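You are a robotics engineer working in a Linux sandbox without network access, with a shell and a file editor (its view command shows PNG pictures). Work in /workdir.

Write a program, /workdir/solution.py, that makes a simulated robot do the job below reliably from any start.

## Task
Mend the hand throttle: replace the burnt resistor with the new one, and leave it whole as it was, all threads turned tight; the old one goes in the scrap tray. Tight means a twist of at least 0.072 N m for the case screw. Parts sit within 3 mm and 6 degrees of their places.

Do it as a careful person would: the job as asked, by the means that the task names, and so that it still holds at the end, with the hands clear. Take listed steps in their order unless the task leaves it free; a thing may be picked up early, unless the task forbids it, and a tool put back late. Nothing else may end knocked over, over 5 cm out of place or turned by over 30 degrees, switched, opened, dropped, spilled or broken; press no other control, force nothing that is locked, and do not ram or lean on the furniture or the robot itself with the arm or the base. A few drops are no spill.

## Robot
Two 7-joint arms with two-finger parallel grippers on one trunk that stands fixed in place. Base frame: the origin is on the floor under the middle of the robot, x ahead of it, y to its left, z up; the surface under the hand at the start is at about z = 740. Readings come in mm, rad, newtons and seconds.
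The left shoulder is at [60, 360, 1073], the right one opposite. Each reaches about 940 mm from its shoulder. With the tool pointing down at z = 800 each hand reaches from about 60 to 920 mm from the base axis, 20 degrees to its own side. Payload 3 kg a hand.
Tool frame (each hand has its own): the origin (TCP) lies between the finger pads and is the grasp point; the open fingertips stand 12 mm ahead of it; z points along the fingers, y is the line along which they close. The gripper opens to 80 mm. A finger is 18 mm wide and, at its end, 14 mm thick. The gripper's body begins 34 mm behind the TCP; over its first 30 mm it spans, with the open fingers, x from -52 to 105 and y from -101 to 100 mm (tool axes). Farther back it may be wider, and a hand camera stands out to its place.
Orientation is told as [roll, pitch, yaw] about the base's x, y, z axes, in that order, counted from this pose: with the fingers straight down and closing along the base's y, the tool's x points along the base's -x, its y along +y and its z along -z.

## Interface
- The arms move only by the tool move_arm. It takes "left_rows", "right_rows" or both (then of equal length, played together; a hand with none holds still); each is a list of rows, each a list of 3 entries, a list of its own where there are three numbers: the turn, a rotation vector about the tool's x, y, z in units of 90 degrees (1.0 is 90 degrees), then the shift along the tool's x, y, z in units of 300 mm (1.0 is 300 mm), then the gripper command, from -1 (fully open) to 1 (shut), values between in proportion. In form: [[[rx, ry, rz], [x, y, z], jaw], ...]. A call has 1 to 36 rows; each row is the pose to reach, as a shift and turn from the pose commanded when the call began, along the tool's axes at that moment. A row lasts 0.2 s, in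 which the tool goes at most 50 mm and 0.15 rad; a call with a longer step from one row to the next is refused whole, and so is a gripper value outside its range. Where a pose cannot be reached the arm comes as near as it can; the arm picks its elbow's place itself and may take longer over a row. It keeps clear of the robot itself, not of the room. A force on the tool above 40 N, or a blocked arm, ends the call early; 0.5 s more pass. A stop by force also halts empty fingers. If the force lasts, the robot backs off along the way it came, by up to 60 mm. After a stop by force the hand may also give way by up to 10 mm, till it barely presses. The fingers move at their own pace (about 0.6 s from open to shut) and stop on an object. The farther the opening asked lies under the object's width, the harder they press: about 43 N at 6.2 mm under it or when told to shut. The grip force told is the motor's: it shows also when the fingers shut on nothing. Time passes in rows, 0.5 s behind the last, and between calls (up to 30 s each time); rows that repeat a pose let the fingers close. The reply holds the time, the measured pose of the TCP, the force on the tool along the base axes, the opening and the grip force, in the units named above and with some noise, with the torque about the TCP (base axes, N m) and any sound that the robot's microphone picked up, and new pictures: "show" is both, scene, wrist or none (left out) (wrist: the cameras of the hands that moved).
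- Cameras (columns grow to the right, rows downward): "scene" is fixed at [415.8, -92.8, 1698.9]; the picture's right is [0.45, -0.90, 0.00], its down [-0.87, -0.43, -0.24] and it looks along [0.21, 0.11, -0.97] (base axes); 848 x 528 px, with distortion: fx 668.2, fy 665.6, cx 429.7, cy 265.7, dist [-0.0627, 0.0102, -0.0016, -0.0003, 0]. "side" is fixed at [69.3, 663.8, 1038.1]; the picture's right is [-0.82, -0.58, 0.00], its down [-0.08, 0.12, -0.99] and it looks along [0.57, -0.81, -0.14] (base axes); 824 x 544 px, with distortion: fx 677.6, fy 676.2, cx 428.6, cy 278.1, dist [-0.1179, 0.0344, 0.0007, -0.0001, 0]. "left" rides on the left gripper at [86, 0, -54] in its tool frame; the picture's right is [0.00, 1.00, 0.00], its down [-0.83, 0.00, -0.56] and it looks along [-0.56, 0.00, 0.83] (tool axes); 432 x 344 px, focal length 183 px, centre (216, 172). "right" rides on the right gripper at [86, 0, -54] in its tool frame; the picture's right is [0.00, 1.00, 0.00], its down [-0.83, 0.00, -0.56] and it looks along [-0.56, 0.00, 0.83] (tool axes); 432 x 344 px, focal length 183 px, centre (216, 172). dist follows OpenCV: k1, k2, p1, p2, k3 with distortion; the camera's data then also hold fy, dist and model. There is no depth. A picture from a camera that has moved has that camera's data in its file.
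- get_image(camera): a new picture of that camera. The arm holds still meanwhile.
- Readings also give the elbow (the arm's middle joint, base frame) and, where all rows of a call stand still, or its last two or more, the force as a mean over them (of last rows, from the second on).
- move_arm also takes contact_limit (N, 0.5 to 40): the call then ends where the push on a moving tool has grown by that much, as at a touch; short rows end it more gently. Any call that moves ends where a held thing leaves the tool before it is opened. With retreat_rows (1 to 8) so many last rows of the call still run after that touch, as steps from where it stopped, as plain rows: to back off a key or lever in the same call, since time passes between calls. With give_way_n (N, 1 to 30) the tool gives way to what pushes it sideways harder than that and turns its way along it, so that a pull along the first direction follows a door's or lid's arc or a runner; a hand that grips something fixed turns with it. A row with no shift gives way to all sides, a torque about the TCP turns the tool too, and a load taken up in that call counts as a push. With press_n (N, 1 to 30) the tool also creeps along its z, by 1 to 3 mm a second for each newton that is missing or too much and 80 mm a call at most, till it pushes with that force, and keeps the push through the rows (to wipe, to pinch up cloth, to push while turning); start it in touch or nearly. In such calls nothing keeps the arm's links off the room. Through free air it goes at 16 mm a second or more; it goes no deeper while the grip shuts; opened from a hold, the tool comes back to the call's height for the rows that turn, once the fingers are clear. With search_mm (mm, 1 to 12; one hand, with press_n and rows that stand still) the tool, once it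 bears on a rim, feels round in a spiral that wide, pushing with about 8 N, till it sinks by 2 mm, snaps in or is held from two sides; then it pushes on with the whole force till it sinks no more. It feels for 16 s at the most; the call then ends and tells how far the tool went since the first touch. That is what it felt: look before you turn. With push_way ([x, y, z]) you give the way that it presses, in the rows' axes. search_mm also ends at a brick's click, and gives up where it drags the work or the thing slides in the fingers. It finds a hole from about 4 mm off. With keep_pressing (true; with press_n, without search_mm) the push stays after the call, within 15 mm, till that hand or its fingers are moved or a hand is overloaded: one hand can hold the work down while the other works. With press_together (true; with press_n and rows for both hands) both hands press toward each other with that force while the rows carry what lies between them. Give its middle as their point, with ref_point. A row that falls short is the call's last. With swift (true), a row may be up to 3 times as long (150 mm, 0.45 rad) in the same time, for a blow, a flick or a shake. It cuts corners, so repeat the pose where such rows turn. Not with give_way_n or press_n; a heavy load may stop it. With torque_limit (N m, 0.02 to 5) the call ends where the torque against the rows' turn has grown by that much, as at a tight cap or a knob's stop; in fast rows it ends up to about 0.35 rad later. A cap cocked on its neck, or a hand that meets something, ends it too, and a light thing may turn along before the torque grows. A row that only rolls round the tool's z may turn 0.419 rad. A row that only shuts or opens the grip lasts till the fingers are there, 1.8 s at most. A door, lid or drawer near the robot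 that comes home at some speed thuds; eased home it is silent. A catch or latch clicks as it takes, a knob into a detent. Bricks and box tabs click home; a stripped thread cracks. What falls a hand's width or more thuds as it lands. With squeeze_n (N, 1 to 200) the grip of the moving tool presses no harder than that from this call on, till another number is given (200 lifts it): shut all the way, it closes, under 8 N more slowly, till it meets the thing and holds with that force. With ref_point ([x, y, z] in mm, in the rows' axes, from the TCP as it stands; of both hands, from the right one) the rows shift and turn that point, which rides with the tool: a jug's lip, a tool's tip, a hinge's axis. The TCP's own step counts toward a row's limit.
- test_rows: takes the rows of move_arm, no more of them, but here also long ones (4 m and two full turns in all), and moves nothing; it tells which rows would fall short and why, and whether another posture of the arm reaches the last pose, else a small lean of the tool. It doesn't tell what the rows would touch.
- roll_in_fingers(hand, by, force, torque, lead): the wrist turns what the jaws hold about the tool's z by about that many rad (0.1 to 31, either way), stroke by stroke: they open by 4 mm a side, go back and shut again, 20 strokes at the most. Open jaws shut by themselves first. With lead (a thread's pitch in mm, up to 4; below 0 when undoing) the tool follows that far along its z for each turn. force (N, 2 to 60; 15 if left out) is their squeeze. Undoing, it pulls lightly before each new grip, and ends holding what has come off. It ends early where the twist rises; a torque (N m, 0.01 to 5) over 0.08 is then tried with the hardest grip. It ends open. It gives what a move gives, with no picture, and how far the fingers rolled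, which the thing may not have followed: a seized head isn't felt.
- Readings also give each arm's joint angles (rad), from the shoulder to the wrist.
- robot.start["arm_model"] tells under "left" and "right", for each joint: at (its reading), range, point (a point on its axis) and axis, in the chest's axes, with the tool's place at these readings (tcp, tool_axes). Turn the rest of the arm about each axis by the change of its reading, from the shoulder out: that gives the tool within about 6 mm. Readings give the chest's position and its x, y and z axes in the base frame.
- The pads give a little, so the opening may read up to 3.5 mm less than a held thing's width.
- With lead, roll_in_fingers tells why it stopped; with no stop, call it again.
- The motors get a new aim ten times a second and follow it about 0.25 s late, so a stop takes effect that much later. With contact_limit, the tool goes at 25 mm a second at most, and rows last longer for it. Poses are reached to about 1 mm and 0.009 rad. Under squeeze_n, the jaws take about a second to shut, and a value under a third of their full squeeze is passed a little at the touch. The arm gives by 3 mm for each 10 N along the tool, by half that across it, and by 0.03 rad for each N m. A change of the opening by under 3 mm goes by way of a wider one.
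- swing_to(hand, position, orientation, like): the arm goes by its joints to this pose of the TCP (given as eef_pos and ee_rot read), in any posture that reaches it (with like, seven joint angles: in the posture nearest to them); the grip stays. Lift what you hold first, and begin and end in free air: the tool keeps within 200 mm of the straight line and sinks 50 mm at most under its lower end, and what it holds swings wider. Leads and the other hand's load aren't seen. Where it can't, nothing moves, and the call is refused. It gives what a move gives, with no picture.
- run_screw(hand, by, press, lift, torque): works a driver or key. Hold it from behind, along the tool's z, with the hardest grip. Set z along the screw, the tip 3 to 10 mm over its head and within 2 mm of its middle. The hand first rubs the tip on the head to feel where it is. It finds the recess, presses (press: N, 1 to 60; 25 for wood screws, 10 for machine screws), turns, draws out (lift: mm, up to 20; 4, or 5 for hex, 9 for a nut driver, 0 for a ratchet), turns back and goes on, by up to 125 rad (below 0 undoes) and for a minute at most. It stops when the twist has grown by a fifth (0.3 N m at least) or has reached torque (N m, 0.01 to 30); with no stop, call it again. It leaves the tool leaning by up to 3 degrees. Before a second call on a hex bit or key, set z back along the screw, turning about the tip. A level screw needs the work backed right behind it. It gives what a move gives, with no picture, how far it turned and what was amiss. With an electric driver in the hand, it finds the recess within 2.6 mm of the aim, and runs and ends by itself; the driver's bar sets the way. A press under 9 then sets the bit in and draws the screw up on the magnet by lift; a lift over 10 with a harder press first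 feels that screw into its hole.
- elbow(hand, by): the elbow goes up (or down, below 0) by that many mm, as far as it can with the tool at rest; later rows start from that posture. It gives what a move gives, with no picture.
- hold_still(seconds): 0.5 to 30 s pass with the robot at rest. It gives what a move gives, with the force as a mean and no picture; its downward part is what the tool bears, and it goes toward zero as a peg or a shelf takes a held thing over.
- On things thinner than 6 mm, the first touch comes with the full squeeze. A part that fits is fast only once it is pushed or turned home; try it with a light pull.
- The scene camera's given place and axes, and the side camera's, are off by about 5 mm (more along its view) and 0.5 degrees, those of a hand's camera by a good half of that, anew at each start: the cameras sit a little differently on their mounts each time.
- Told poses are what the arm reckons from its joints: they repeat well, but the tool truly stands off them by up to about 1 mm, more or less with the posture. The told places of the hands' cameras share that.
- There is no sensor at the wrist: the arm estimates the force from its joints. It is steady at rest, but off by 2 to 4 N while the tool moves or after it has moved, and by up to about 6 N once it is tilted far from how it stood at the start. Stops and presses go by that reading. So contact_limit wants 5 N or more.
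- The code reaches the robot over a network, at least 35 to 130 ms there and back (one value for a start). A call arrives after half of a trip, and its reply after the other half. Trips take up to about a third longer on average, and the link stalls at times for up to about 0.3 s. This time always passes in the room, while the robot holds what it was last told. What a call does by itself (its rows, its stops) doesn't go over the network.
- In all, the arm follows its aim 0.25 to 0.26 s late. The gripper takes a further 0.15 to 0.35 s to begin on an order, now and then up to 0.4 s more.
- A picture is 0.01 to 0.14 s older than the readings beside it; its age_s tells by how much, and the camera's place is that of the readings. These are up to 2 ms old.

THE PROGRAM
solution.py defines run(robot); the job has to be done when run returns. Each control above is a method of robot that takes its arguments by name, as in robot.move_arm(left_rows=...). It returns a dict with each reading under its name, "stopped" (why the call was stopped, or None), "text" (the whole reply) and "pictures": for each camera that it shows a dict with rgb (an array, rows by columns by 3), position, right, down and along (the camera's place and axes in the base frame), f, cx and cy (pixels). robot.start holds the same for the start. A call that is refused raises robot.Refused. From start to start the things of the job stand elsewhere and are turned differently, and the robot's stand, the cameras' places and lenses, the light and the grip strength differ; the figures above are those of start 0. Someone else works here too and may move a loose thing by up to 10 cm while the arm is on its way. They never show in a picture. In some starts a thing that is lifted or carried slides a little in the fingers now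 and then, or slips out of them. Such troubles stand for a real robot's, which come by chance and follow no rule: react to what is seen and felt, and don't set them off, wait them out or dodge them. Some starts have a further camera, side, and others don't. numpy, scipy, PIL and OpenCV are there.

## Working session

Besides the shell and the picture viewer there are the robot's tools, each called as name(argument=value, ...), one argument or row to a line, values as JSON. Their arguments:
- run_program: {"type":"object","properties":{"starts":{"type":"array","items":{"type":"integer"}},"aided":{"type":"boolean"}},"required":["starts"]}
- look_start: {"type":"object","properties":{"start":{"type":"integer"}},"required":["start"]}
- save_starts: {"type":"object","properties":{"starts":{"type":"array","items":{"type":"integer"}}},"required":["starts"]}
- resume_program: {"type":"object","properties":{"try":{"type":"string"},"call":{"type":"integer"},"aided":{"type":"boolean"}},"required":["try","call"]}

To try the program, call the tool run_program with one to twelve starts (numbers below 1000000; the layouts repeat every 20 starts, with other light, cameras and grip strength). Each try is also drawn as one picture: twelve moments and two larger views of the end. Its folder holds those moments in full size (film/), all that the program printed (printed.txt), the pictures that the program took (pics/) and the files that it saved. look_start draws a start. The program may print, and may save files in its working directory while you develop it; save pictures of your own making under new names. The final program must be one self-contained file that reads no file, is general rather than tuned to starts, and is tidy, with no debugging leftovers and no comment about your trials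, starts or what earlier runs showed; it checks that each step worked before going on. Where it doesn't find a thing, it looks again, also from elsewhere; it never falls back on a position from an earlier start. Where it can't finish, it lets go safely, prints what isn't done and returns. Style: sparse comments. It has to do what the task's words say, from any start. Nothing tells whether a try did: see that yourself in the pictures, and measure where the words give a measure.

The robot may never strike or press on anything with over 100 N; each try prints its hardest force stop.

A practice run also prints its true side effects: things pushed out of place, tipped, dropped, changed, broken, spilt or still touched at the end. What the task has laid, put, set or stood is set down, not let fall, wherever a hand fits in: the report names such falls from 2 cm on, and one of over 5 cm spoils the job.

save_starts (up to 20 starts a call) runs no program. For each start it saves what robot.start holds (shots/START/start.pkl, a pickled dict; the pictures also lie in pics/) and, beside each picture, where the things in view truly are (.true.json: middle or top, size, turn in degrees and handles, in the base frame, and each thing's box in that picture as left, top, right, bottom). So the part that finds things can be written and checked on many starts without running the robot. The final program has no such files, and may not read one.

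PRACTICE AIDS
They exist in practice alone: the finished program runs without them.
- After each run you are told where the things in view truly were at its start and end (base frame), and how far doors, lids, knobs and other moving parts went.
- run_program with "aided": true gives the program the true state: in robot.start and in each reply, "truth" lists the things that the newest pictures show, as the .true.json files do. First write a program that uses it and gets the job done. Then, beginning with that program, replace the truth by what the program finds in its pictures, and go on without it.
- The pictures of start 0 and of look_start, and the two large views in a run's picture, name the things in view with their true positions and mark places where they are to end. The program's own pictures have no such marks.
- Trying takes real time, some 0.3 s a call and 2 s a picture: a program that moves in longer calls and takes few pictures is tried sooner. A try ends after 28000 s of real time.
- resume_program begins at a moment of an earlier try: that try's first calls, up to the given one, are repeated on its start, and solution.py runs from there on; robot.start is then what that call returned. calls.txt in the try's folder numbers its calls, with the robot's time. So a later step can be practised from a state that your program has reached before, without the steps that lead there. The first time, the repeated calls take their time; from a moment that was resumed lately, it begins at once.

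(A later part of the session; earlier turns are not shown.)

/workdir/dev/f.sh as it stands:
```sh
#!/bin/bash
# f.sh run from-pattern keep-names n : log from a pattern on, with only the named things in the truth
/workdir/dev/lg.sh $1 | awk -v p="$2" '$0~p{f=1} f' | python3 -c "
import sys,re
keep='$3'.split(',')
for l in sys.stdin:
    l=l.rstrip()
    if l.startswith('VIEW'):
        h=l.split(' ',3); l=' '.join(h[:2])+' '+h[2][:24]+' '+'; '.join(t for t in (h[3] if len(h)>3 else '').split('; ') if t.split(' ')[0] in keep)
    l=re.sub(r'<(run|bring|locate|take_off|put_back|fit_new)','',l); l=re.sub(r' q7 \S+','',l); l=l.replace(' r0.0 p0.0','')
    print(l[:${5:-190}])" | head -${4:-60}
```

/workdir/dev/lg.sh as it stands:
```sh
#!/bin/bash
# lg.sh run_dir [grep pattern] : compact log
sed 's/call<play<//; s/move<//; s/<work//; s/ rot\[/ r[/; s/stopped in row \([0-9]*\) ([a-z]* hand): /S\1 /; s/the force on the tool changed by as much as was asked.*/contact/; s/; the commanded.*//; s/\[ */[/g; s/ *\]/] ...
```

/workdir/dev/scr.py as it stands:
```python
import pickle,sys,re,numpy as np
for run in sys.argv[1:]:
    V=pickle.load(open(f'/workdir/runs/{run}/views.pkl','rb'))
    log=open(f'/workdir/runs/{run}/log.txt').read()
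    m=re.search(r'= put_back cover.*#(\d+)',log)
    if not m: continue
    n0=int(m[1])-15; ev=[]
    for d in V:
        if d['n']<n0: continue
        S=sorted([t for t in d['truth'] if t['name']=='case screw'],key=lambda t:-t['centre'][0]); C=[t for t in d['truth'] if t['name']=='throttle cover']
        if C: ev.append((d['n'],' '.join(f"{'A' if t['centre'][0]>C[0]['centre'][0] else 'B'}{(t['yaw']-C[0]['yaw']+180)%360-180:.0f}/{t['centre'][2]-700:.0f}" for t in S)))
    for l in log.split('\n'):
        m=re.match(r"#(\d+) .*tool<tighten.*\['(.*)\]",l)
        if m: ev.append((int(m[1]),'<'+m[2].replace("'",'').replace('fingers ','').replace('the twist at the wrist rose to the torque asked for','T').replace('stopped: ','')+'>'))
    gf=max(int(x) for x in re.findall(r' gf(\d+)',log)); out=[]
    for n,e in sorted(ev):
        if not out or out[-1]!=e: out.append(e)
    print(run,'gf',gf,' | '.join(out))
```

run_program(
  starts=[21,22,23,25,26,29,30,37,38,39,18,7],
  aided=true,
)

```text
start 21: the program ran to its end; ended at 880 s after 435 calls; force stops 0; side effects: none; picture: runs/026_start21/film.png
truly, at the start (base frame, mm): new resistor middle [546.0, -77.0, 752.0], turned -39.0 degrees; wiper trigger middle [625.0, 41.0, 760.0], turned -90.0 degrees; throttle cover middle [605.0, 20.0, 767.0], turned -90.0 degrees; case screw middle [627.0, 61.0, 771.0], turned -90.0 degrees; case screw middle [553.0, -8.0, 771.0], turned -90.0 degrees; burnt resistor middle [661.0, 25.0, 760.0], turned -90.0 degrees; scrap tray inside top [608.0, -213.0, 750.0], turned -20.0 degrees; stubby screwdriver middle [609.0, 321.0, 794.0], turned 76.0 degrees; scrap tray middle [608.0, -213.0, 757.0], turned -20.0 degrees; throttle case middle [599.0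, 20.0, 757.0], turned -90.0 degrees; throttle work board middle [590.0, 25.0, 760.0], turned -90.0 degrees
truly, at the end (base frame, mm): new resistor middle [659.0, 24.0, 760.0], turned -92.0 degrees; wiper trigger middle [624.0, 41.0, 760.0], turned -93.0 degrees; throttle cover middle [603.0, 22.0, 767.0], turned -92.0 degrees; case screw middle [626.0, 61.0, 771.0], turned 35.0 degrees; case screw middle [550.0, -5.0, 771.0], turned -10.0 degrees; burnt resistor middle [608.0, -213.0, 757.0], turned -90.0 degrees; scrap tray inside top [608.0, -212.0, 750.0], turned -20.0 degrees; stubby screwdriver middle [612.0, 320.0, 794.0], turned 126.0 degrees; scrap tray middle [608.0, -212.0, 757.0], turned -20.0 degrees

start 22: the program ran to its end; ended at 863 s after 434 calls; force stops 0; side effects: none; picture: runs/026_start22/film.png
truly, at the start (base frame, mm): new resistor middle [577.0, -56.0, 752.0], turned -80.0 degrees; wiper trigger middle [575.0, 91.0, 760.0], turned -90.0 degrees; throttle cover middle [555.0, 71.0, 767.0], turned -90.0 degrees; case screw middle [577.0, 111.0, 771.0], turned -90.0 degrees; case screw middle [503.0, 42.0, 771.0], turned -90.0 degrees; burnt resistor middle [611.0, 75.0, 760.0], turned -90.0 degrees; scrap tray inside top [530.0, -210.0, 750.0], turned -90.0 degrees; stubby screwdriver middle [558.0, 371.0, 794.0], turned 76.0 degrees; scrap tray middle [530.0, -210.0, 757.0], turned -90.0 degrees; throttle work board middle [540.0, 75.0, 760.0], turned -90.0 degrees; throttle case middle [549.0, 71.0, 757.0], turned -90.0 degrees
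truly, at the end (base frame, mm): new resistor middle [613.0, 74.0, 760.0], turned -92.0 degrees; wiper trigger middle [577.0, 91.0, 760.0], turned -93.0 degrees; throttle cover middle [557.0, 72.0, 767.0], turned -92.0 degrees; case screw middle [579.0, 111.0, 771.0], turned -20.0 degrees; case screw middle [504.0, 44.0, 771.0], turned 35.0 degrees; burnt resistor middle [532.0, -211.0, 757.0], turned -90.0 degrees; scrap tray inside top [531.0, -209.0, 750.0], turned -90.0 degrees; stubby screwdriver middle [563.0, 370.0, 794.0], turned 127.0 degrees; scrap tray middle [531.0, -209.0, 757.0], turned -90.0 degrees; throttle work board middle [541.0, 76.0, 760.0], turned -90.0 degrees; throttle case middle [550.0, 71.0, 757.0], turned -91.0 degrees

start 23: the program ran to its end; ended at 879 s after 438 calls; force stops 0; side effects: none; picture: runs/026_start23/film.png
truly, at the start (base frame, mm): new resistor middle [616.0, -103.0, 752.0], turned -60.0 degrees; wiper trigger middle [725.0, 41.0, 760.0], turned -90.0 degrees; throttle cover middle [705.0, 21.0, 767.0], turned -90.0 degrees; case screw middle [727.0, 61.0, 771.0], turned -90.0 degrees; case screw middle [653.0, -8.0, 771.0], turned -90.0 degrees; burnt resistor middle [761.0, 25.0, 760.0], turned -90.0 degrees; scrap tray inside top [754.0, -211.0, 750.0], turned 166.0 degrees; stubby screwdriver middle [708.0, 321.0, 794.0], turned 76.0 degrees; scrap tray middle [754.0, -211.0, 757.0], turned 166.0 degrees; throttle work board middle [690.0, 25.0, 760.0], turned -90.0 degrees; throttle case middle [699.0, 21.0, 757.0], turned -90.0 degrees
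truly, at the end (base frame, mm): new resistor middle [761.0, 27.0, 760.0], turned -89.0 degrees; wiper trigger middle [726.0, 42.0, 760.0], turned -89.0 degrees; throttle cover middle [706.0, 21.0, 767.0], turned -88.0 degrees; case screw middle [727.0, 62.0, 771.0], turned -5.0 degrees; case screw middle [654.0, -8.0, 771.0], turned 37.0 degrees; burnt resistor middle [755.0, -212.0, 757.0], turned -121.0 degrees; scrap tray inside top [755.0, -211.0, 750.0], turned 166.0 degrees; stubby screwdriver middle [709.0, 322.0, 794.0], turned 32.0 degrees

start 25: the program ran to its end; ended at 888 s after 451 calls; force stops 0; side effects: none; picture: runs/026_start25/film.png
truly, at the start (base frame, mm): new resistor middle [612.0, -161.0, 752.0], turned 33.0 degrees; wiper trigger middle [675.0, 41.0, 760.0], turned -90.0 degrees; throttle cover middle [655.0, 20.0, 767.0], turned -90.0 degrees; case screw middle [677.0, 61.0, 771.0], turned -90.0 degrees; case screw middle [603.0, -8.0, 771.0], turned -90.0 degrees; burnt resistor middle [711.0, 25.0, 760.0], turned -90.0 degrees; scrap tray inside top [630.0, -260.0, 750.0], turned -90.0 degrees; scrap tray middle [630.0, -260.0, 757.0], turned -90.0 degrees; stubby screwdriver middle [659.0, 321.0, 794.0], turned 76.0 degrees; throttle case middle [649.0, 20.0, 757.0], turned -90.0 degrees; throttle work board middle [640.0, 25.0, 760.0], turned -90.0 degrees
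truly, at the end (base frame, mm): new resistor middle [712.0, 23.0, 760.0], turned -92.0 degrees; wiper trigger middle [677.0, 40.0, 760.0], turned -94.0 degrees; throttle cover middle [656.0, 20.0, 767.0], turned -92.0 degrees; case screw middle [680.0, 60.0, 771.0], turned -45.0 degrees; case screw middle [603.0, -6.0, 771.0], turned 30.0 degrees; burnt resistor middle [632.0, -261.0, 757.0], turned -90.0 degrees; scrap tray inside top [631.0, -260.0, 750.0], turned -90.0 degrees; stubby screwdriver middle [659.0, 321.0, 794.0], turned 53.0 degrees; scrap tray middle [631.0, -260.0, 757.0], turned -90.0 degrees

start 26: the program ran to its end; ended at 883 s after 465 calls; force stops 0; side effects: none; picture: runs/026_start26/film.png
truly, at the start (base frame, mm): new resistor middle [851.0, -204.0, 752.0], turned -21.0 degrees; wiper trigger middle [775.0, -9.0, 760.0], turned -90.0 degrees; throttle cover middle [755.0, -29.0, 767.0], turned -90.0 degrees; case screw middle [777.0, 11.0, 771.0], turned -90.0 degrees; case screw middle [703.0, -58.0, 771.0], turned -90.0 degrees; scrap tray inside top [730.0, -310.0, 750.0], turned -90.0 degrees; stubby screwdriver middle [758.0, 271.0, 794.0], turned 76.0 degrees; scrap tray middle [730.0, -310.0, 757.0], turned -90.0 degrees; throttle work board middle [740.0, -25.0, 760.0], turned -90.0 degrees; throttle case middle [749.0, -29.0, 757.0], turned -90.0 degrees
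truly, at the end (base frame, mm): new resistor middle [811.0, -24.0, 760.0], turned 90.0 degrees; wiper trigger middle [775.0, -9.0, 760.0], turned -90.0 degrees; throttle cover middle [754.0, -28.0, 767.0], turned -90.0 degrees; case screw middle [776.0, 12.0, 771.0], turned 53.0 degrees; case screw middle [702.0, -57.0, 771.0], turned 59.0 degrees; burnt resistor middle [732.0, -311.0, 757.0], turned -90.0 degrees; scrap tray inside top [730.0, -310.0, 750.0], turned -90.0 degrees; scrap tray middle [730.0, -310.0, 757.0], turned -90.0 degrees; stubby screwdriver middle [758.0, 271.0, 794.0], turned 42.0 degrees

start 29: the program ran to its end; ended at 862 s after 444 calls; force stops 0; side effects: none; picture: runs/026_start29/film.png
truly, at the start (base frame, mm): new resistor middle [694.0, -186.0, 752.0], turned 93.0 degrees; wiper trigger middle [675.0, 41.0, 760.0], turned -90.0 degrees; throttle cover middle [655.0, 21.0, 767.0], turned -90.0 degrees; case screw middle [677.0, 61.0, 771.0], turned -90.0 degrees; case screw middle [603.0, -8.0, 771.0], turned -90.0 degrees; burnt resistor middle [711.0, 25.0, 760.0], turned -90.0 degrees; scrap tray inside top [630.0, -260.0, 750.0], turned -90.0 degrees; stubby screwdriver middle [658.0, 321.0, 794.0], turned 76.0 degrees; throttle work board middle [640.0, 25.0, 760.0], turned -90.0 degrees; throttle case middle [649.0, 21.0, 757.0], turned -90.0 degrees; scrap tray middle [630.0, -260.0, 757.0], turned -90.0 degrees; throttle leaflet middle [958.0, 2.0, 873.0], turned -94.0 degrees
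truly, at the end (base frame, mm): new resistor middle [708.0, 23.0, 760.0], turned 88.0 degrees; wiper trigger middle [673.0, 40.0, 760.0], turned -92.0 degrees; throttle cover middle [652.0, 21.0, 767.0], turned -92.0 degrees; case screw middle [675.0, 60.0, 771.0], turned 148.0 degrees; case screw middle [599.0, -6.0, 771.0], turned 8.0 degrees; burnt resistor middle [630.0, -261.0, 757.0], turned -89.0 degrees; scrap tray inside top [629.0, -260.0, 750.0], turned -90.0 degrees; stubby screwdriver middle [657.0, 322.0, 794.0], turned 37.0 degrees; scrap tray middle [629.0, -260.0, 757.0], turned -90.0 degrees

start 30: the program ran to its end; ended at 850 s after 430 calls; force stops 0; side effects: none; picture: runs/026_start30/film.png
truly, at the start (base frame, mm): new resistor middle [402.0, 166.0, 752.0], turned 73.0 degrees; wiper trigger middle [475.0, 91.0, 760.0], turned -90.0 degrees; throttle cover middle [455.0, 70.0, 767.0], turned -90.0 degrees; case screw middle [477.0, 111.0, 771.0], turned -90.0 degrees; case screw middle [403.0, 42.0, 771.0], turned -90.0 degrees; scrap tray inside top [427.0, -118.0, 750.0], turned 179.0 degrees; scrap tray middle [427.0, -118.0, 757.0], turned 179.0 degrees; stubby screwdriver middle [459.0, 371.0, 794.0], turned 76.0 degrees; throttle case middle [449.0, 70.0, 757.0], turned -90.0 degrees; throttle leaflet middle [794.0, -26.0, 873.0], turned -103.0 degrees; throttle work board middle [440.0, 75.0, 760.0], turned -90.0 degrees
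truly, at the end (base frame, mm): new resistor middle [509.0, 74.0, 760.0], turned 91.0 degrees; wiper trigger middle [473.0, 89.0, 760.0], turned -90.0 degrees; throttle cover middle [453.0, 69.0, 767.0], turned -89.0 degrees; case screw middle [475.0, 110.0, 771.0], turned 33.0 degrees; case screw middle [402.0, 40.0, 771.0], turned 49.0 degrees; burnt resistor middle [427.0, -120.0, 757.0], turned -90.0 degrees; scrap tray inside top [426.0, -119.0, 750.0], turned 179.0 degrees; stubby screwdriver middle [457.0, 371.0, 794.0], turned 37.0 degrees; scrap tray middle [426.0, -119.0, 757.0], turned 179.0 degrees; throttle work board middle [439.0, 74.0, 760.0], turned -90.0 degrees; throttle case middle [447.0, 69.0, 757.0], turned -89.0 degrees

start 37: the program ran to its end; ended at 896 s after 442 calls; force stops 0; side effects: none; picture: runs/026_start37/film.png
truly, at the start (base frame, mm): new resistor middle [653.0, -14.0, 752.0], turned -163.0 degrees; wiper trigger middle [775.0, 91.0, 760.0], turned -90.0 degrees; throttle cover middle [755.0, 71.0, 767.0], turned -90.0 degrees; case screw middle [777.0, 111.0, 771.0], turned -90.0 degrees; case screw middle [703.0, 42.0, 771.0], turned -90.0 degrees; burnt resistor middle [811.0, 75.0, 760.0], turned -90.0 degrees; scrap tray inside top [730.0, -210.0, 750.0], turned -90.0 degrees; scrap tray middle [730.0, -210.0, 757.0], turned -90.0 degrees; stubby screwdriver middle [758.0, 371.0, 794.0], turned 76.0 degrees; throttle work board middle [740.0, 75.0, 760.0], turned -90.0 degrees
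truly, at the end (base frame, mm): new resistor middle [812.0, 74.0, 760.0], turned 90.0 degrees; wiper trigger middle [776.0, 89.0, 760.0], turned -90.0 degrees; throttle cover middle [755.0, 69.0, 767.0], turned -90.0 degrees; case screw middle [778.0, 110.0, 771.0], turned -2.0 degrees; case screw middle [704.0, 41.0, 771.0], turned 38.0 degrees; burnt resistor middle [732.0, -211.0, 757.0], turned -90.0 degrees; scrap tray inside top [730.0, -210.0, 750.0], turned -90.0 degrees; stubby screwdriver middle [758.0, 371.0, 794.0], turned 43.0 degrees; scrap tray middle [730.0, -210.0, 757.0], turned -90.0 degrees

start 38: the program ran to its end; ended at 1167 s after 632 calls; force stops 0; side effects: none; picture: runs/026_start38/film.png
truly, at the start (base frame, mm): new resistor middle [614.0, -37.0, 752.0], turned -14.0 degrees; wiper trigger middle [775.0, 41.0, 760.0], turned -90.0 degrees; throttle cover middle [755.0, 20.0, 767.0], turned -90.0 degrees; case screw middle [777.0, 61.0, 771.0], turned -90.0 degrees; case screw middle [703.0, -8.0, 771.0], turned -90.0 degrees; scrap tray inside top [730.0, -260.0, 750.0], turned -90.0 degrees; stubby screwdriver middle [759.0, 321.0, 794.0], turned 76.0 degrees; scrap tray middle [730.0, -260.0, 757.0], turned -90.0 degrees
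truly, at the end (base frame, mm): new resistor middle [812.0, 22.0, 760.0], turned -92.0 degrees; wiper trigger middle [778.0, 40.0, 760.0], turned -93.0 degrees; throttle cover middle [756.0, 20.0, 767.0], turned -93.0 degrees; case screw middle [780.0, 60.0, 771.0], turned 28.0 degrees; case screw middle [703.0, -6.0, 771.0], turned 74.0 degrees; burnt resistor middle [730.0, -259.0, 757.0], turned -91.0 degrees; scrap tray inside top [731.0, -260.0, 750.0], turned -90.0 degrees; stubby screwdriver middle [759.0, 321.0, 794.0], turned 32.0 degrees; scrap tray middle [731.0, -260.0, 757.0], turned -90.0 degrees

start 39: the program ran to its end; ended at 1009 s after 513 calls; force stops 0; side effects: none; picture: runs/026_start39/film.png
truly, at the start (base frame, mm): new resistor middle [664.0, -123.0, 752.0], turned 102.0 degrees; wiper trigger middle [725.0, -9.0, 760.0], turned -90.0 degrees; throttle cover middle [705.0, -29.0, 767.0], turned -90.0 degrees; case screw middle [727.0, 11.0, 771.0], turned -90.0 degrees; case screw middle [653.0, -58.0, 771.0], turned -90.0 degrees; scrap tray inside top [708.0, -248.0, 750.0], turned 54.0 degrees; stubby screwdriver middle [708.0, 271.0, 794.0], turned 76.0 degrees; throttle work board middle [690.0, -25.0, 760.0], turned -90.0 degrees; throttle case middle [699.0, -29.0, 757.0], turned -90.0 degrees; scrap tray middle [708.0, -248.0, 757.0], turned 54.0 degrees
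truly, at the end (base frame, mm): new resistor middle [763.0, -26.0, 760.0], turned 88.0 degrees; wiper trigger middle [728.0, -10.0, 760.0], turned -92.0 degrees; throttle cover middle [706.0, -29.0, 767.0], turned -91.0 degrees; case screw middle [730.0, 11.0, 771.0], turned -5.0 degrees; case screw middle [653.0, -56.0, 771.0], turned -49.0 degrees; burnt resistor middle [707.0, -246.0, 757.0], turned -92.0 degrees; scrap tray inside top [710.0, -247.0, 750.0], turned 54.0 degrees; stubby screwdriver middle [709.0, 272.0, 794.0], turned 34.0 degrees; scrap tray middle [710.0, -247.0, 757.0], turned 54.0 degrees

start 18: the program ran to its end; ended at 1013 s after 520 calls; force stops 0; side effects: none; picture: runs/026_start18/film.png
truly, at the start (base frame, mm): new resistor middle [614.0, -37.0, 752.0], turned -14.0 degrees; wiper trigger middle [775.0, 41.0, 760.0], turned -90.0 degrees; throttle cover middle [755.0, 20.0, 767.0], turned -90.0 degrees; case screw middle [777.0, 61.0, 771.0], turned -90.0 degrees; case screw middle [703.0, -8.0, 771.0], turned -90.0 degrees; scrap tray inside top [730.0, -260.0, 750.0], turned -90.0 degrees; stubby screwdriver middle [759.0, 321.0, 794.0], turned 76.0 degrees; scrap tray middle [730.0, -260.0, 757.0], turned -90.0 degrees; throttle work board middle [740.0, 25.0, 760.0], turned -90.0 degrees; throttle case middle [749.0, 20.0, 757.0], turned -90.0 degrees
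truly, at the end (base frame, mm): new resistor middle [806.0, -14.0, 760.0], turned -91.0 degrees; wiper trigger middle [771.0, 2.0, 760.0], turned -92.0 degrees; throttle cover middle [750.0, -18.0, 767.0], turned -91.0 degrees; case screw middle [773.0, 22.0, 771.0], turned -5.0 degrees; case screw middle [698.0, -45.0, 771.0], turned -32.0 degrees; burnt resistor middle [730.0, -296.0, 757.0], turned -74.0 degrees; scrap tray inside top [727.0, -297.0, 750.0], turned -90.0 degrees; scrap tray middle [727.0, -297.0, 757.0], turned -90.0 degrees; stubby screwdriver middle [757.0, 230.0, 778.0], turned 91.0 degrees
Stopped because the screwdriver would not go back into its block. Not done: tighten the screws, set the trigger straight.

start 7: the program ran to its end; ended at 858 s after 434 calls; force stops 0; side effects: none; picture: runs/026_start7/film.png
truly, at the start (base frame, mm): new resistor middle [569.0, -50.0, 752.0], turned -99.0 degrees; wiper trigger middle [675.0, 91.0, 760.0], turned -90.0 degrees; throttle cover middle [655.0, 70.0, 767.0], turned -90.0 degrees; case screw middle [677.0, 111.0, 771.0], turned -90.0 degrees; case screw middle [603.0, 42.0, 771.0], turned -90.0 degrees; burnt resistor middle [711.0, 75.0, 760.0], turned -90.0 degrees; scrap tray inside top [630.0, -210.0, 750.0], turned -90.0 degrees; stubby screwdriver middle [659.0, 371.0, 794.0], turned 76.0 degrees; scrap tray middle [630.0, -210.0, 757.0], turned -90.0 degrees; throttle work board middle [640.0, 75.0, 760.0], turned -90.0 degrees; throttle case middle [649.0, 70.0, 757.0], turned -90.0 degrees
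truly, at the end (base frame, mm): new resistor middle [710.0, 74.0, 760.0], turned -91.0 degrees; wiper trigger middle [675.0, 91.0, 760.0], turned -92.0 degrees; throttle cover middle [654.0, 71.0, 767.0], turned -91.0 degrees; case screw middle [677.0, 111.0, 771.0], turned -53.0 degrees; case screw middle [602.0, 44.0, 771.0], turned 42.0 degrees; burnt resistor middle [633.0, -210.0, 757.0], turned -92.0 degrees; scrap tray inside top [631.0, -210.0, 750.0], turned -90.0 degrees; stubby screwdriver middle [660.0, 367.0, 794.0], turned 93.0 degrees; scrap tray middle [631.0, -210.0, 757.0], turned -90.0 degrees
```

```bash
cd /workdir; R=$(ls runs | grep ^026); python3 dev/ev.py $R | cut -c1-900; python3 dev/scr.py $R | cut -c1-700; grep -h "FIT lifted" runs/026_*/log.txt | grep -o " m[01]\.[0-9]*" | tr '\n' ' '
```

```text
start18 [#3 out of reach] rdy@74 undo@266 pick-cove#130 COVOFF@308 settrg@318 pick-trig#169 TRGOUT@372 pick-burn#209 lower-NO#213 !the burnt resistor did not go all the way down pick-burn#231 SCRAP@469 weak-new 0.49#256 weak-new 0.28#270 pick-new#291 pick-new#312 NEW@636 pick-trig#347 BACK@690 pick-cove#380 BACK@734 hand-NO hand-NO drv drv lower-NO#499 lower-NO#507 lower-NO#515 !the screwdriver would not go back into its block [#516 left the tool] !the screwdriver slipped out of the fingers
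start21 rdy@71 undo@270 pick-cove#130 COVOFF@311 settrg@321 pick-trig#171 TRGOUT@384 pick-burn#210 SCRAP@436 pick-new#236 slid#238 NEW@500 pick-trig#270 BACK@552 pick-cove#303 BACK@595 hand-NO hand-NO drv drv TIGHT@866 settrg@877
start22 rdy@72 undo@265 pick-cove#130 COVOFF@307 settrg@317 pick-trig#169 TRGOUT@373 pick-burn#209 SCRAP@427 pick-new#235 NEW@487 pick-trig#268 BACK@540 pick-cove#302 BACK@584 hand-NO hand-NO drv drv TIGHT@849 settrg@860
start23 rdy@73 undo@272 pick-cove#129 COVOFF@317 settrg@328 pick-trig#168 TRGOUT@396 pick-burn#212 pick-burn#230 SCRAP@486 pick-new#256 NEW@549 pick-trig#289 BACK@604 pick-cove#323 BACK@649 TIGHT@865 settrg@875
start25 rdy@72 undo@268 pick-cove#129 slid#133 COVOFF@312 settrg@322 pick-trig#170 TRGOUT@379 pick-burn#210 SCRAP@435 pick-new#236 NEW@499 pick-trig#269 lower-NO#278 !the trigger did not go all the way down slid#280 pick-trig#301 BACK@605 pick-cove#334 BACK@649 TIGHT@874 settrg@884
start26 rdy@74 undo@264 pick-cove#131 see_case-NO#142 COVOFF@316 see_case-NO#150 settrg@331 see_case-NO#160 pick-trig#176 see_case-NO#189 TRGOUT@388 see_case-NO#203 pick-burn#218 SCRAP@446 see_case-NO#235 pick-new#250 see_case-NO#259 pick-new#270 see_case-NO#282 NEW@533 see_case-NO#294 pick-trig#306 see_case-NO#320 BACK@589 see_case-NO#332 pick-cove#343 BACK@637 [#397 out of reach] [#398 out of reach] TIGHT@859 settrg@878
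start29 rdy@70 undo@265 pick-cove#131 COVOFF@308 settrg@317 pick-trig#170 TRGOUT@372 pick-burn#210 SCRAP@428 pick-new#238 pick-new#259 NEW@523 pick-trig#292 BACK@576 pick-cove#326 BACK@619 TIGHT@848 settrg@858
start30 rdy@70 undo@274 pick-cove#135 COVOFF@323 settrg@339 pick-trig#176 TRGOUT@387 pick-burn#215 SCRAP@441 pick-new#242 NEW@502 pick-trig#275 BACK@555 pick-cove#310 BACK@606 TIGHT@836 settrg@845
start37 [#3 out of reach] rdy@75 undo@270 pick-cove#129 COVOFF@314 settrg@324 pick-trig#168 TRGOUT@383 pick-burn#208 slid#210 pick-burn#231 SCRAP@490 pick-new#259 NEW@552 pick-trig#292 BACK@606 pick-cove#325 BACK@652 TIGHT@881 settrg@892
start38 [#3 out of reach] rdy@72 undo@264 pick-cove#129 COVOFF@305 settrg@315 pick-trig#168 pick-trig#195 TRGOUT@414 pick-burn#258 pick-burn#275 SCRAP@536 weak-new 0.29#294 weak-new 0.50#306 pick-new#326 pick-new#347 pick-new#379 pick-new#398 pick-new#430 pick-new#449 NEW@842 pick-trig#484 BACK@895 pick-cove#517 BACK@940 TIGHT@1153 settrg@1162
start39 rdy@74 undo@270 pick-cove#129 COVOFF@313 settrg@324 pick-trig#168 TRGOUT@380 pick-burn#207 see_tray-NO#209 slid#211 pick-burn#233 SCRAP@472 pick-new#261 pick-new#280 NEW@566 pick-trig#319 pick-trig#341 BACK@680 pick-cove#374 lower-NO#379 !the cover did not go all the way down pick-cove#396 BACK@759 TIGHT@994 settrg@1005
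start7 rdy@69 undo@263 pick-cove#130 COVOFF@305 settrg@315 pick-trig#169 TRGOUT@371 pick-burn#209 SCRAP@424 pick-new#235 NEW@484 pick-trig#268 BACK@537 pick-cove#301 BACK@579 hand-NO hand-NO drv drv TIGHT@843 settrg@854
026_start18 gf 28 A111/76 B82/76 | A94/71 B82/76 | A95/71 B66/71 | <turned: 0.0, the twist has grown> | A86/71 B66/71 | <turned: 0.0, the twist has grown> | A86/71 B59/71
026_start21 gf 26 A156/76 B112/76 | A138/71 B112/76 | A138/71 B93/71 | <turned: 0.0, the twist has grown> | A127/71 B93/71 | <turned: 0.0, the twist has grown> | A127/71 B82/71
026_start22 gf 25 A96/76 B155/76 | A80/71 B155/76 | A80/71 B138/71 | <turned: 0.087, the twist has grown> | A71/71 B138/71 | <turned: 0.0, the twist has grown> | A71/71 B126/71
026_start23 gf 39 A113/76 B154/76 | A83/71 B153/76 | A84/71 B126/71 | <rolled: 0.035, strokes: 2, T> | A84/71 B127/71 | <rolled: 0.035, strokes: 2, T> | A83/71 B125/71
026_start25 gf 34 A69/76 B147/76 | A47/71 B147/76 | A47/71 B123/71 | <rolled: 0.035, strokes: 2, T> | A47/71 B123/71 | <rolled: 0.035, strokes: 2, T> | A47/71 B122/71
026_start26 gf 42 A170/76 B178/76 | A170/76 B177/76 | A143/71 B177/76 | A143/71 B149/71 | <rolled: 0.052, strokes: 2, T> | A143/71 B150/71 | <rolled: 0.384, strokes: 2, T> | A143/71 B149/71
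026_start29 gf 30 A-99/76 B122/76 | A-119/71 B123/76 | A-119/71 B100/71 | <rolled: 0.681, strokes: 2, T> | A-120/71 B100/71 | <rolled: 0.663, strokes: 2, T> | A-120/71 B100/71
026_start30 gf 37 A149/76 B162/76 | A123/71 B163/76 | A123/71 B139/71 | <rolled: 0.052, strokes: 2, T> | A122/71 B138/71 | <rolled: 0.035, strokes: 2, T> | A122/71 B138/71
026_start37 gf 32 A112/76 B155/76 | A88/71 B155/76 | A88/71 B129/71 | <rolled: 0.035, strokes: 2, T> | A88/71 B129/71 | <rolled: 0.209, strokes: 2, T> | A88/71 B129/71
026_start38 gf 35 A142/76 B-171/76 | A121/71 B-171/76 | A122/71 B167/71 | <rolled: 0.384, strokes: 2, T> | A121/71 B167/71 | <rolled: 0.209, strokes: 2, T> | A121/71 B167/71
026_start39 gf 34 A110/76 B67/76 | A88/71 B66/76 | A88/71 B44/71 | <rolled: 0.768, strokes: 2, T> | A86/71 B43/71 | <rolled: 1.501, strokes: 3, T> | A86/71 B42/71
026_start7 gf 24 A63/76 B162/76 | A49/71 B162/76 | A48/71 B144/71 | <turned: 0.0, the twist has grown> | A39/71 B145/71 | <turned: 0.0, the twist has grown> | A39/71 B133/71
 m0.76  m0.79  m0.76  m0.77  m0.78  m0.62  m0.77  m0.78  m0.78  m0.80  m0.78  m0.75 
```

```bash
cd /workdir; dev/f.sh 026_start18 'pick burnt' case,burnt,tray,screwdriver,new 130 230
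```

```text
 = pick burnt resistor t=418 #209
#210 419.3 l go<travel p[649.1 63.8 45.4] r[0.1 -0.1 -91.9] F[1.2 -2.3 -2.] op11.7 gf27 q3 0.38
VIEW 211 carry<set_down<scr new [614, -37, 753] y-14 t3; burnt [650, 66, 784] y-92 t12; case [750, 21, 757] y-92; screwdriver [759, 321, 794] y59 t87; tray [731, -260, 757] y-90
 FIT has_slid<set_down [] [211] [648.79 64.35 46.05] r179.9 p0.3 y87.98 m0.93 delta [0.54 -0.33 -0.56] r-0.0 p-0.2 y0.11
 = has_slid False t=419 #211
#212 422.0 l feel<lower p[649.7 63.8 31.5] r[0.1 0. -91.9] F[0.5 -0.3 -0.2] op11.7 gf27 q3 0.36 ["S10 contact
#213 423.3 l feel<lower p[649.9 63.8 31.4] r[0.1 0. -91.9] F[0.3 -0.3 -0.5] op11.7 gf27 q3 0.36 ["S4 contact
 = feel 8.90 t=423 #213
 = lower False t=423 #213
 TROUBLE set_down the burnt resistor did not go all the way down
#214 424.2 l go<travel p[649.8 63.9 44.2] r[0. 0. -91.9] F[2.4 -2.2 -2.7] op11.7 gf28 q3 0.37
VIEW 215 carry<set_down<recover<b new [614, -37, 753] y-14 t3; burnt [650, 65, 782] y-92 t12; case [750, 21, 757] y-92; screwdriver [759, 321, 794] y58 t87; tray [731, -260, 757] y-90
 FIT has_slid<set_down [] [215] [649.32 64.17 44.9] r180.0 p0.1 y88.00 m0.97 delta [0.26 -0.49 -0.6] r-0.0 p-0.1 y0.10
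 = has_slid False t=424 #215
#216 426.8 l feel<lower p[649.8 63.5 31.3] r[0.1 0. -91.9] F[-0.2 -2.3 -0.3] op11.7 gf27 q3 0.36 ["S9 contact
#217 428.0 l feel<lower p[650. 63.5 31.1] r[0. 0. -91.9] F[0.5 -2. -0.7] op11.7 gf27 q3 0.36 ["S3 contact
 = feel 19.61 t=428 #217
#218 428.8 l lower<set_down p[650. 63.5 31.2] r[0.1 0. -91.9] F[0.3 -2. -1.2] op11.7 gf27 q3 0.36
 = lower True t=429 #218
#219 430.2 l grip<let_go<release p[649. 63.8 31.1] r[0.1 0. -91.9] F[0.6 -2.4 -1.9] op19.8 gf0 q3 0.36
#220 431.4 l go<let_go p[649.2 63.8 55.7] r[0.1 0. -91.9] F[-0.2 -2.4 -3.] op19.8 gf0 q3 0.38
 = set_down t=431 #220
 = recover t=431 #220
#221 435.3 l go<travel p[418.8 389.5 249.3] r[-0.1 -0.1 0.4] F[-0.7 -3.3 -1.1] op19.8 gf0 q3 0.26
#222 436.8 l call<tool<park<use p[418.6 389.6 249.1] r[0. 0.1 0.1] F[-1. -2.5 -1.4] op19.8 gf0 q3 -0.07
#223 440.5 r go<travel p[654.9 81.4 70.7] r[-0.3 0. 78.] F[-2.4 0. 1.4] op80.1 gf0 q3 0.23
VIEW 224 look_at<measure<b new [615, -37, 753] y-14 t3; burnt [636, 68, 753] y-75 t96; case [750, 21, 757] y-92; screwdriver [759, 321, 794] y58 t87; tray [731, -260, 757] y-90
#225 443.6 r go<travel p[665.6 62.4 69.6] r[0.1 -0.1 -11.8] F[-1.3 -1.1 1.7] op80.1 gf0 q3 -0.05
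VIEW 226 look_at<measure<b new [615, -37, 753] y-14 t3; burnt [636, 68, 753] y-75 t96; case [750, 21, 757] y-92; screwdriver [759, 321, 794] y58 t87; tray [731, -260, 757] y-90
 FIT explain<measure ['burnt resistor'] [224, 226] [652.02 65.51 24.67] r0.0 p-1.7 y78.36 m0.08 delta [-0.87 -1.94 1.56] r0.1 p-1.7 y-9.74
 FIT explain<measure ['burnt resistor'] [224, 226] [646.94 67.02 6.4] y76.79 m0.13 delta [0.45 5.28 0.] y-1.57
 SPOT measure burnt resistor [([635.0, 66.0], 105, 0.96), ([650.0, 80.0], 172, 0.62)]
 SPOT measure burnt resistor [([631.0, 68.0], 105, 0.89), ([647.0, 80.0], 172, 0.59)]
 SPOT measure burnt resistor [([628.0, 68.0], 105, 0.81), ([571.0, 59.0], 90, 0.56)]
 FIT explain<measure ['burnt resistor'] [224, 226] [636.11 67.86 6.86] r0.0 p0.3 y105.42 m0.89 delta [1.1 -1.32 0.46] r0.0 p0.3 y0.42
 FIT explain<measure ['burnt resistor'] [224, 226] [636.23 67.85 6.4] y105.51 m0.88 delta [-0.04 -0.11 0.] y0.08
 FIT explain<measure ['burnt resistor'] [224, 226] [649.6 78.94 9.25] r0.5 p-5.8 y163.09 m0.29 delta [0.38 1.07 2.85] r0.5 p-5.8 y-9.41
 FIT explain<measure ['burnt resistor'] [224, 226] [650.33 79.64 6.4] y164.04 m0.26 delta [-0.5 -0.88 0.] y0.95
 FIT explain<measure ['burnt resistor'] [224, 226] [636.1 67.89 6.86] r0.0 p0.1 y105.48 m0.89 delta [-1.48 -5.28 -6.54] r0.0 p0.1 y0.48
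 FIT explain<measure ['burnt resistor'] [224, 226] [636.23 67.85 6.4] y105.51 m0.88 delta [-0.07 -0.12 0.] y0.03
 FIT explain<measure ['burnt resistor'] [224, 226] [650.39 78.66 9.05] r0.3 p-3.7 y162.46 m0.24 delta [-3.42 0.86 -4.35] r0.3 p-3.7 y-10.04
 FIT explain<measure ['burnt resistor'] [224, 226] [650.38 79.64 6.4] y163.97 m0.26 delta [0.31 -0.94 0.] y1.51
 FIT explain<measure ['burnt resistor'] [224, 226] [635.97 67.93 7.01] r0.0 p1.1 y105.01 m0.82 delta [-2.19 -8.07 -14.39] r0.0 p1.1 y0.01
 FIT explain<measure ['burnt resistor'] [224, 226] [636.23 67.85 6.4] y105.51 m0.88 delta [-0.14 -0.23 0.] y0.50
 FIT explain<measure ['burnt resistor'] [224, 226] [570.76 59.35 25.52] r0.0 p4.9 y90.26 m0.24 delta [0.4 -0.15 4.12] r0.0 p4.9 y0.26
 FIT explain<measure ['burnt resistor'] [224, 226] [569.95 57.67 6.4] y90.02 m0.22 delta [-1.68 0.82 0.] y-0.24
 = measure burnt resistor [636.23 67.85 6.4] y105.51 m0.98 t=444 #226
 SPOT see_tray<arrived scrap tray []
 FIT best<see_tray ['scrap tray'] [224, 226] [731.75 -258.47 0.] y90.09 m0.86 delta [1.82 -1.85 0.] y-0.14
 = see_tray True t=444 #226
 = choose_grip burnt resistor [639.97 54.36 15.4] [0. -0. 106.] w12 t=444 #226
#227 448.8 r go<travel p[640.9 54.1 45.8] r[-0.2 0. 105.5] F[0. -1.8 1.2] op19.8 gf0 q3 0.31
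#228 449.6 r go<pinch p[640.8 53.9 29.8] r[-0.1 0. 105.4] F[-1.7 0. 1.3] op19.8 gf0 q3 0.30
#229 451.6 r feel<pinch p[639.7 54.4 14.6] r[-0.1 0. 105.5] F[-1.2 1.8 0.6] op19.8 gf0 q3 0.30
 = feel -0.96 t=452 #229
#230 452.8 r grip<pinch<pick p[639.8 54.4 15.5] r[-0.1 0. 105.5] F[-1. 0.4 -0.1] op11.7 gf27 q3 0.30
 = pinch t=453 #230
#231 454.3 r go<pick p[639.7 54.1 46.1] r[-0.2 0. 105.4] F[-0.9 -0.5 -1.2] op11.7 gf27 q3 0.31
 = pick burnt resistor t=454 #231
#232 457.3 r go<travel p[735.3 -271.7 45.6] r[0.3 0. 105.6] F[-0.7 -0.8 0.] op11.7 gf27 q3 0.29
VIEW 233 carry<deliver<scra new [615, -37, 753] y-14 t3; burnt [732, -259, 783] y-75 t96; tray [731, -260, 757] y-90; case [750, 21, 757] y-92; screwdriver [759, 321, 794] y58 t87
 SPOT see_tray<deliver scrap tray []
 FIT best<see_tray ['scrap tray'] [233] [729.2 -259.76 0.] y90.11 m0.81 delta [-1.29 2.56 0.] y0.02
 = see_tray True t=457 #233
#234 459.9 r feel<lower p[735.8 -272.4 27.4] r[0.3 0.1 105.5] F[-1.1 1.2 1.3] op11.7 gf27 q3 0.28
 = feel -0.11 t=460 #234
#235 461.6 r feel<lower p[735.7 -271.9 18.8] r[0.2 -0.1 105.6] F[-1.8 0.1 5.3] op11.7 gf27 q3 0.27
 = feel 2.33 t=462 #235
#236 462.4 r lower<deliver p[735. -272.2 19.1] r[0.3 0. 105.5] F[-1.5 -0.4 1.] op11.7 gf27 q3 0.27
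 = lower True t=462 #236
#237 463.4 r grip<let_go<release p[734.9 -272.2 18.9] r[0.3 0. 105.5] F[-1.4 -0.6 0.4] op19.6 gf0 q3 0.27
#238 464.6 r go<let_go p[735.7 -272.3 44.] r[0.3 0. 105.5] F[-1.4 -1.8 0.] op19.6 gf0 q3 0.29
#239 466.1 r go<travel p[734.5 -245.1 70.] r[0. 0.1 78.] F[-1. -1.8 0.8] op79.6 gf0 q3 0.22
VIEW 240 look_at<measure<b new [615, -37, 753] y-14 t3; burnt [731, -259, 757] y-75 t102; tray [730, -260, 757] y-90; case [750, 21, 757] y-92; screwdriver [759, 321, 794] y58 t87
#241 469.2 r go<travel p[745.9 -262.5 69.9] r[0. 0. -11.9] F[-1.9 0.5 1.] op79.6 gf0 q3 -0.10
VIEW 242 look_at<measure<b new [615, -37, 753] y-14 t3; burnt [731, -259, 757] y-75 t102; tray [730, -260, 757] y-90; case [750, 21, 757] y-92; screwdriver [759, 321, 794] y58 t87
 FIT explain<measure ['burnt resistor'] [240, 242] [730.19 -258.24 11.24] r0.3 p1.9 y104.68 m0.71 delta [0.83 0.87 1.23] r-0.0 p1.9 y-0.81
 FIT explain<measure ['burnt resistor'] [240, 242] [732.41 -259.66 6.4] y105.75 m0.39 delta [-1.94 -1.78 0.] y1.08
 SPOT measure burnt resistor [([734.0, -260.0], 98, 0.53)]
 SPOT measure burnt resistor [([730.0, -260.0], 98, 0.46)]
 SPOT measure burnt resistor []
 FIT explain<measure ['burnt resistor'] [240, 242] [730.44 -258.68 10.97] r-0.0 p-0.2 y105.69 m0.69 delta [2.1 3.56 4.57] r-0.0 p-0.2 y8.19
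 FIT explain<measure ['burnt resistor'] [240, 242] [732.65 -259.57 6.4] y108.07 m0.50 delta [-1.45 -1.88 0.] y2.38
 FIT explain<measure ['burnt resistor'] [240, 242] [730.17 -258.23 11.3] r0.1 p2.2 y104.49 m0.71 delta [2. -0.69 -2.1] r0.1 p2.2 y6.99
 FIT explain<measure ['burnt resistor'] [240, 242] [732.52 -260.01 6.4] y105.67 m0.40 delta [-2.31 -1.83 0.] y1.18
 = measure burnt resistor [730.19 -258.24 11.24] r0.3 p1.9 y104.68 m0.71 t=469 #242
 SPOT see_tray<arrived scrap tray [([733.0, -259.0], 90, 0.57)]
 FIT best<see_tray ['scrap tray'] [240, 242] [730.39 -260.12 0.] y90.49 m0.76 delta [-0.36 -1.19 0.] y0.38
 FIT best<see_tray ['scrap tray'] [240, 242] [730.41 -260.21 0.] y90.32 m0.76 delta [-1.42 2.39 0.] y0.32
 = see_tray True t=469 #242
 = bring burnt resistor t=469 #242
 = scrap_burnt t=469 #242
#243 473.1 r go<travel p[745.4 -124.6 200.1] r[-0.2 -0.1 -1.8] F[-0.6 -0.6 1.2] op79.6 gf0 q3 -0.04
VIEW 244 look_at<overview<guesses new [615, -37, 753] y-14 t3; burnt [731, -259, 757] y-75 t102; tray [730, -260, 757] y-90; case [750, 21, 757] y-92; screwdriver [759, 321, 794] y58 t87
 SPOT guesses new resistor [([909.0, 181.0], 90, 0.64), ([929.0, 201.0], 0, 0.57)]
#245 477.6 r go<travel p[420.6 -389.6 250.] r[-0.3 0.1 0.1] F[-0.9 -0.5 -0.1] op79.6 gf0 q3 -0.21
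#246 479.5 r call<tool<park<use p[420.2 -389.7 250.3] r[-0.3 0.1 0.1] F[-1. -1.2 0.6] op79.6 gf0 q3 -0.04
#247 483.5 l go<travel p[771.5 23.2 86.7] r[-0.3 -0.1 -11.3] F[0.9 0.4 -1.5] op80.1 gf0 q3 0.14
VIEW 248 look_at<see_case<find_ca new [615, -37, 753] y-14 t3; burnt [731, -259, 757] y-75 t102; case [750, 21, 757] y-92; tray [730, -260, 757] y-90; screwdriver [759, 321, 794] y58 t87
 FIT see_case<find_case ['case'] [248] [739.66 26.66 0.] y-1.81 m0.74 delta [-0.02 -0.06 0.] y-0.05
 = see_case case True t=484 #248
#249 487.0 l go<travel p[817.9 186.5 70.9] r[0.2 0.2 -102.2] F[0.4 -1.8 -1.4] op80.1 gf0 q3 0.35
VIEW 250 look_at<measure<b new [615, -37, 753] y-14 t3; burnt [731, -259, 757] y-75 t102; screwdriver [759, 321, 794] y58 t87; case [750, 21, 757] y-92; tray [730, -260, 757] y-90
#251 490.0 l go<travel p[820.3 199.6 71.2] r[0. -0.3 -11.9] F[2.5 0.4 -3.7] op80.1 gf0 q3 0.10
VIEW 252 look_at<measure<b new [615, -37, 753] y-14 t3; burnt [731, -259, 757] y-75 t102; screwdriver [759, 321, 794] y58 t87; case [750, 21, 757] y-92; tray [730, -260, 757] y-90
 FIT explain<measure ['new resistor'] [250, 252] [907.24 176.9 4.74] r0.0 p-0.2 y89.56 m0.38 delta [-4.39 1.82 -1.66] r0.0 p-0.2 y-0.44
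 FIT explain<measure ['new resistor'] [250, 252] [906.22 176.04 6.4] y89.51 m0.38 delta [-0.86 1.02 0.] y-0.05
 SPOT measure new resistor [([923.0, 315.0], 38, 0.77), ([1053.0, 270.0], 90, 0.59)]
 SPOT measure new resistor [([914.0, 312.0], 38, 0.74), ([897.0, 223.0], 90, 0.56)]
 SPOT measure new resistor [([908.0, 324.0], 0, 0.69), ([887.0, 309.0], 90, 0.68)]
 FIT explain<measure ['new resistor'] [250, 252] [922.75 315.13 7.63] r-0.0 p0.3 y35.90 m0.09 delta [0.36 0.16 1.23] r-0.0 p0.3 y-1.60
 FIT explain<measure ['new resistor'] [250, 252] [924.59 316.81 6.4] y35.64 m0.09 delta [2.47 0.28 0.] y-0.26
 FIT explain<measure ['new resistor'] [250, 252] [1053.06 269.79 6.4] y90.00 m0.00 delta [0. 0. 0.] y0.00
 FIT explain<measure ['new resistor'] [250, 252] [1053.06 269.79 6.4] y90.00 m0.00 delta [0. 0. 0.] y0.00
 FIT explain<measure ['new resistor'] [250, 252] [913.56 311.79 13.4] y37.50 m0.00 delta [0. 0. 0.] y0.00
 FIT explain<measure ['new resistor'] [250, 252] [913.56 311.79 6.4] y37.50 m0.00 delta [0. 0. 0.] y0.00
 FIT explain<measure ['new resistor'] [250, 252] [907.49 220.34 4.91] r-0.0 p0.4 y89.35 m0.38 delta [-2.95 -10.43 -8.49] r-0.0 p0.4 y-0.65
 FIT explain<measure ['new resistor'] [250, 252] [906.59 219.94 6.4] y89.57 m0.38 delta [-0.41 0.89 0.] y0.22
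 FIT explain<measure ['new resistor'] [250, 252] [906.45 326.02 23.32] r-0.0 p-1.6 y1.19 m0.10 delta [-1.11 2.23 1.92] r-0.0 p-1.6 y1.19
 FIT explain<measure ['new resistor'] [250, 252] [906.45 326.02 6.4] y1.19 m0.00 delta [0. 0. 0.] y0.00
 FIT explain<measure ['new resistor'] [250, 252] [884.26 306.89 21.96] r-0.1 p-3.2 y93.69 m0.48 delta [-1.89 2.29 0.56] r-0.1 p-3.2 y3.69
 FIT explain<measure ['new resistor'] [250, 252] [884.26 306.89 6.4] y93.69 m0.00 delta [0. 0. 0.] y0.00
#253 493.9 l go<travel p[826.4 219.9 71.6] r[0.2 0.3 -102.] F[-1. -0.9 -1.1] op80.1 gf0 q3 0.33
VIEW 254 look_at<measure<b new [615, -37, 753] y-14 t3; burnt [731, -259, 757] y-75 t102; screwdriver [759, 321, 794] y58 t87; case [750, 21, 757] y-92; tray [730, -260, 757] y-90
#255 497.0 l go<travel p[826. 233.2 70.6] r[0.1 0.1 -11.7] F[1. -1.1 -1.5] op80.1 gf0 q3 0.08
VIEW 256 look_at<measure<b new [615, -37, 753] y-14 t3; burnt [731, -259, 757] y-75 t102; screwdriver [759, 321, 794] y58 t87; case [750, 21, 757] y-92; tray [730, -260, 757] y-90
 FIT explain<measure ['new resistor'] [254, 256] [907.47 217. 4.53] r-0.0 p0.5 y89.48 m0.37 delta [-2.93 -0.9 -1.87] r-0.0 p0.5 y-0.09
 FIT explain<measure ['new resistor'] [254, 256] [906.44 214.64 6.4] y89.66 m0.39 delta [-2.37 1. 0.] y0.18
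 SPOT measure new resistor [([785.0, 331.0], 82, 0.92), ([929.0, 364.0], 0, 0.72)]
 SPOT measure new resistor [([782.0, 325.0], 82, 0.88), ([920.0, 362.0], 0, 0.73)]Traceback (most recent call last):
  File "<string>", line 9, in <module>
    print(l[:230])
    ~~~~~^^^^^^^^^
BrokenPipeError: [Errno 32] Broken pipe
```

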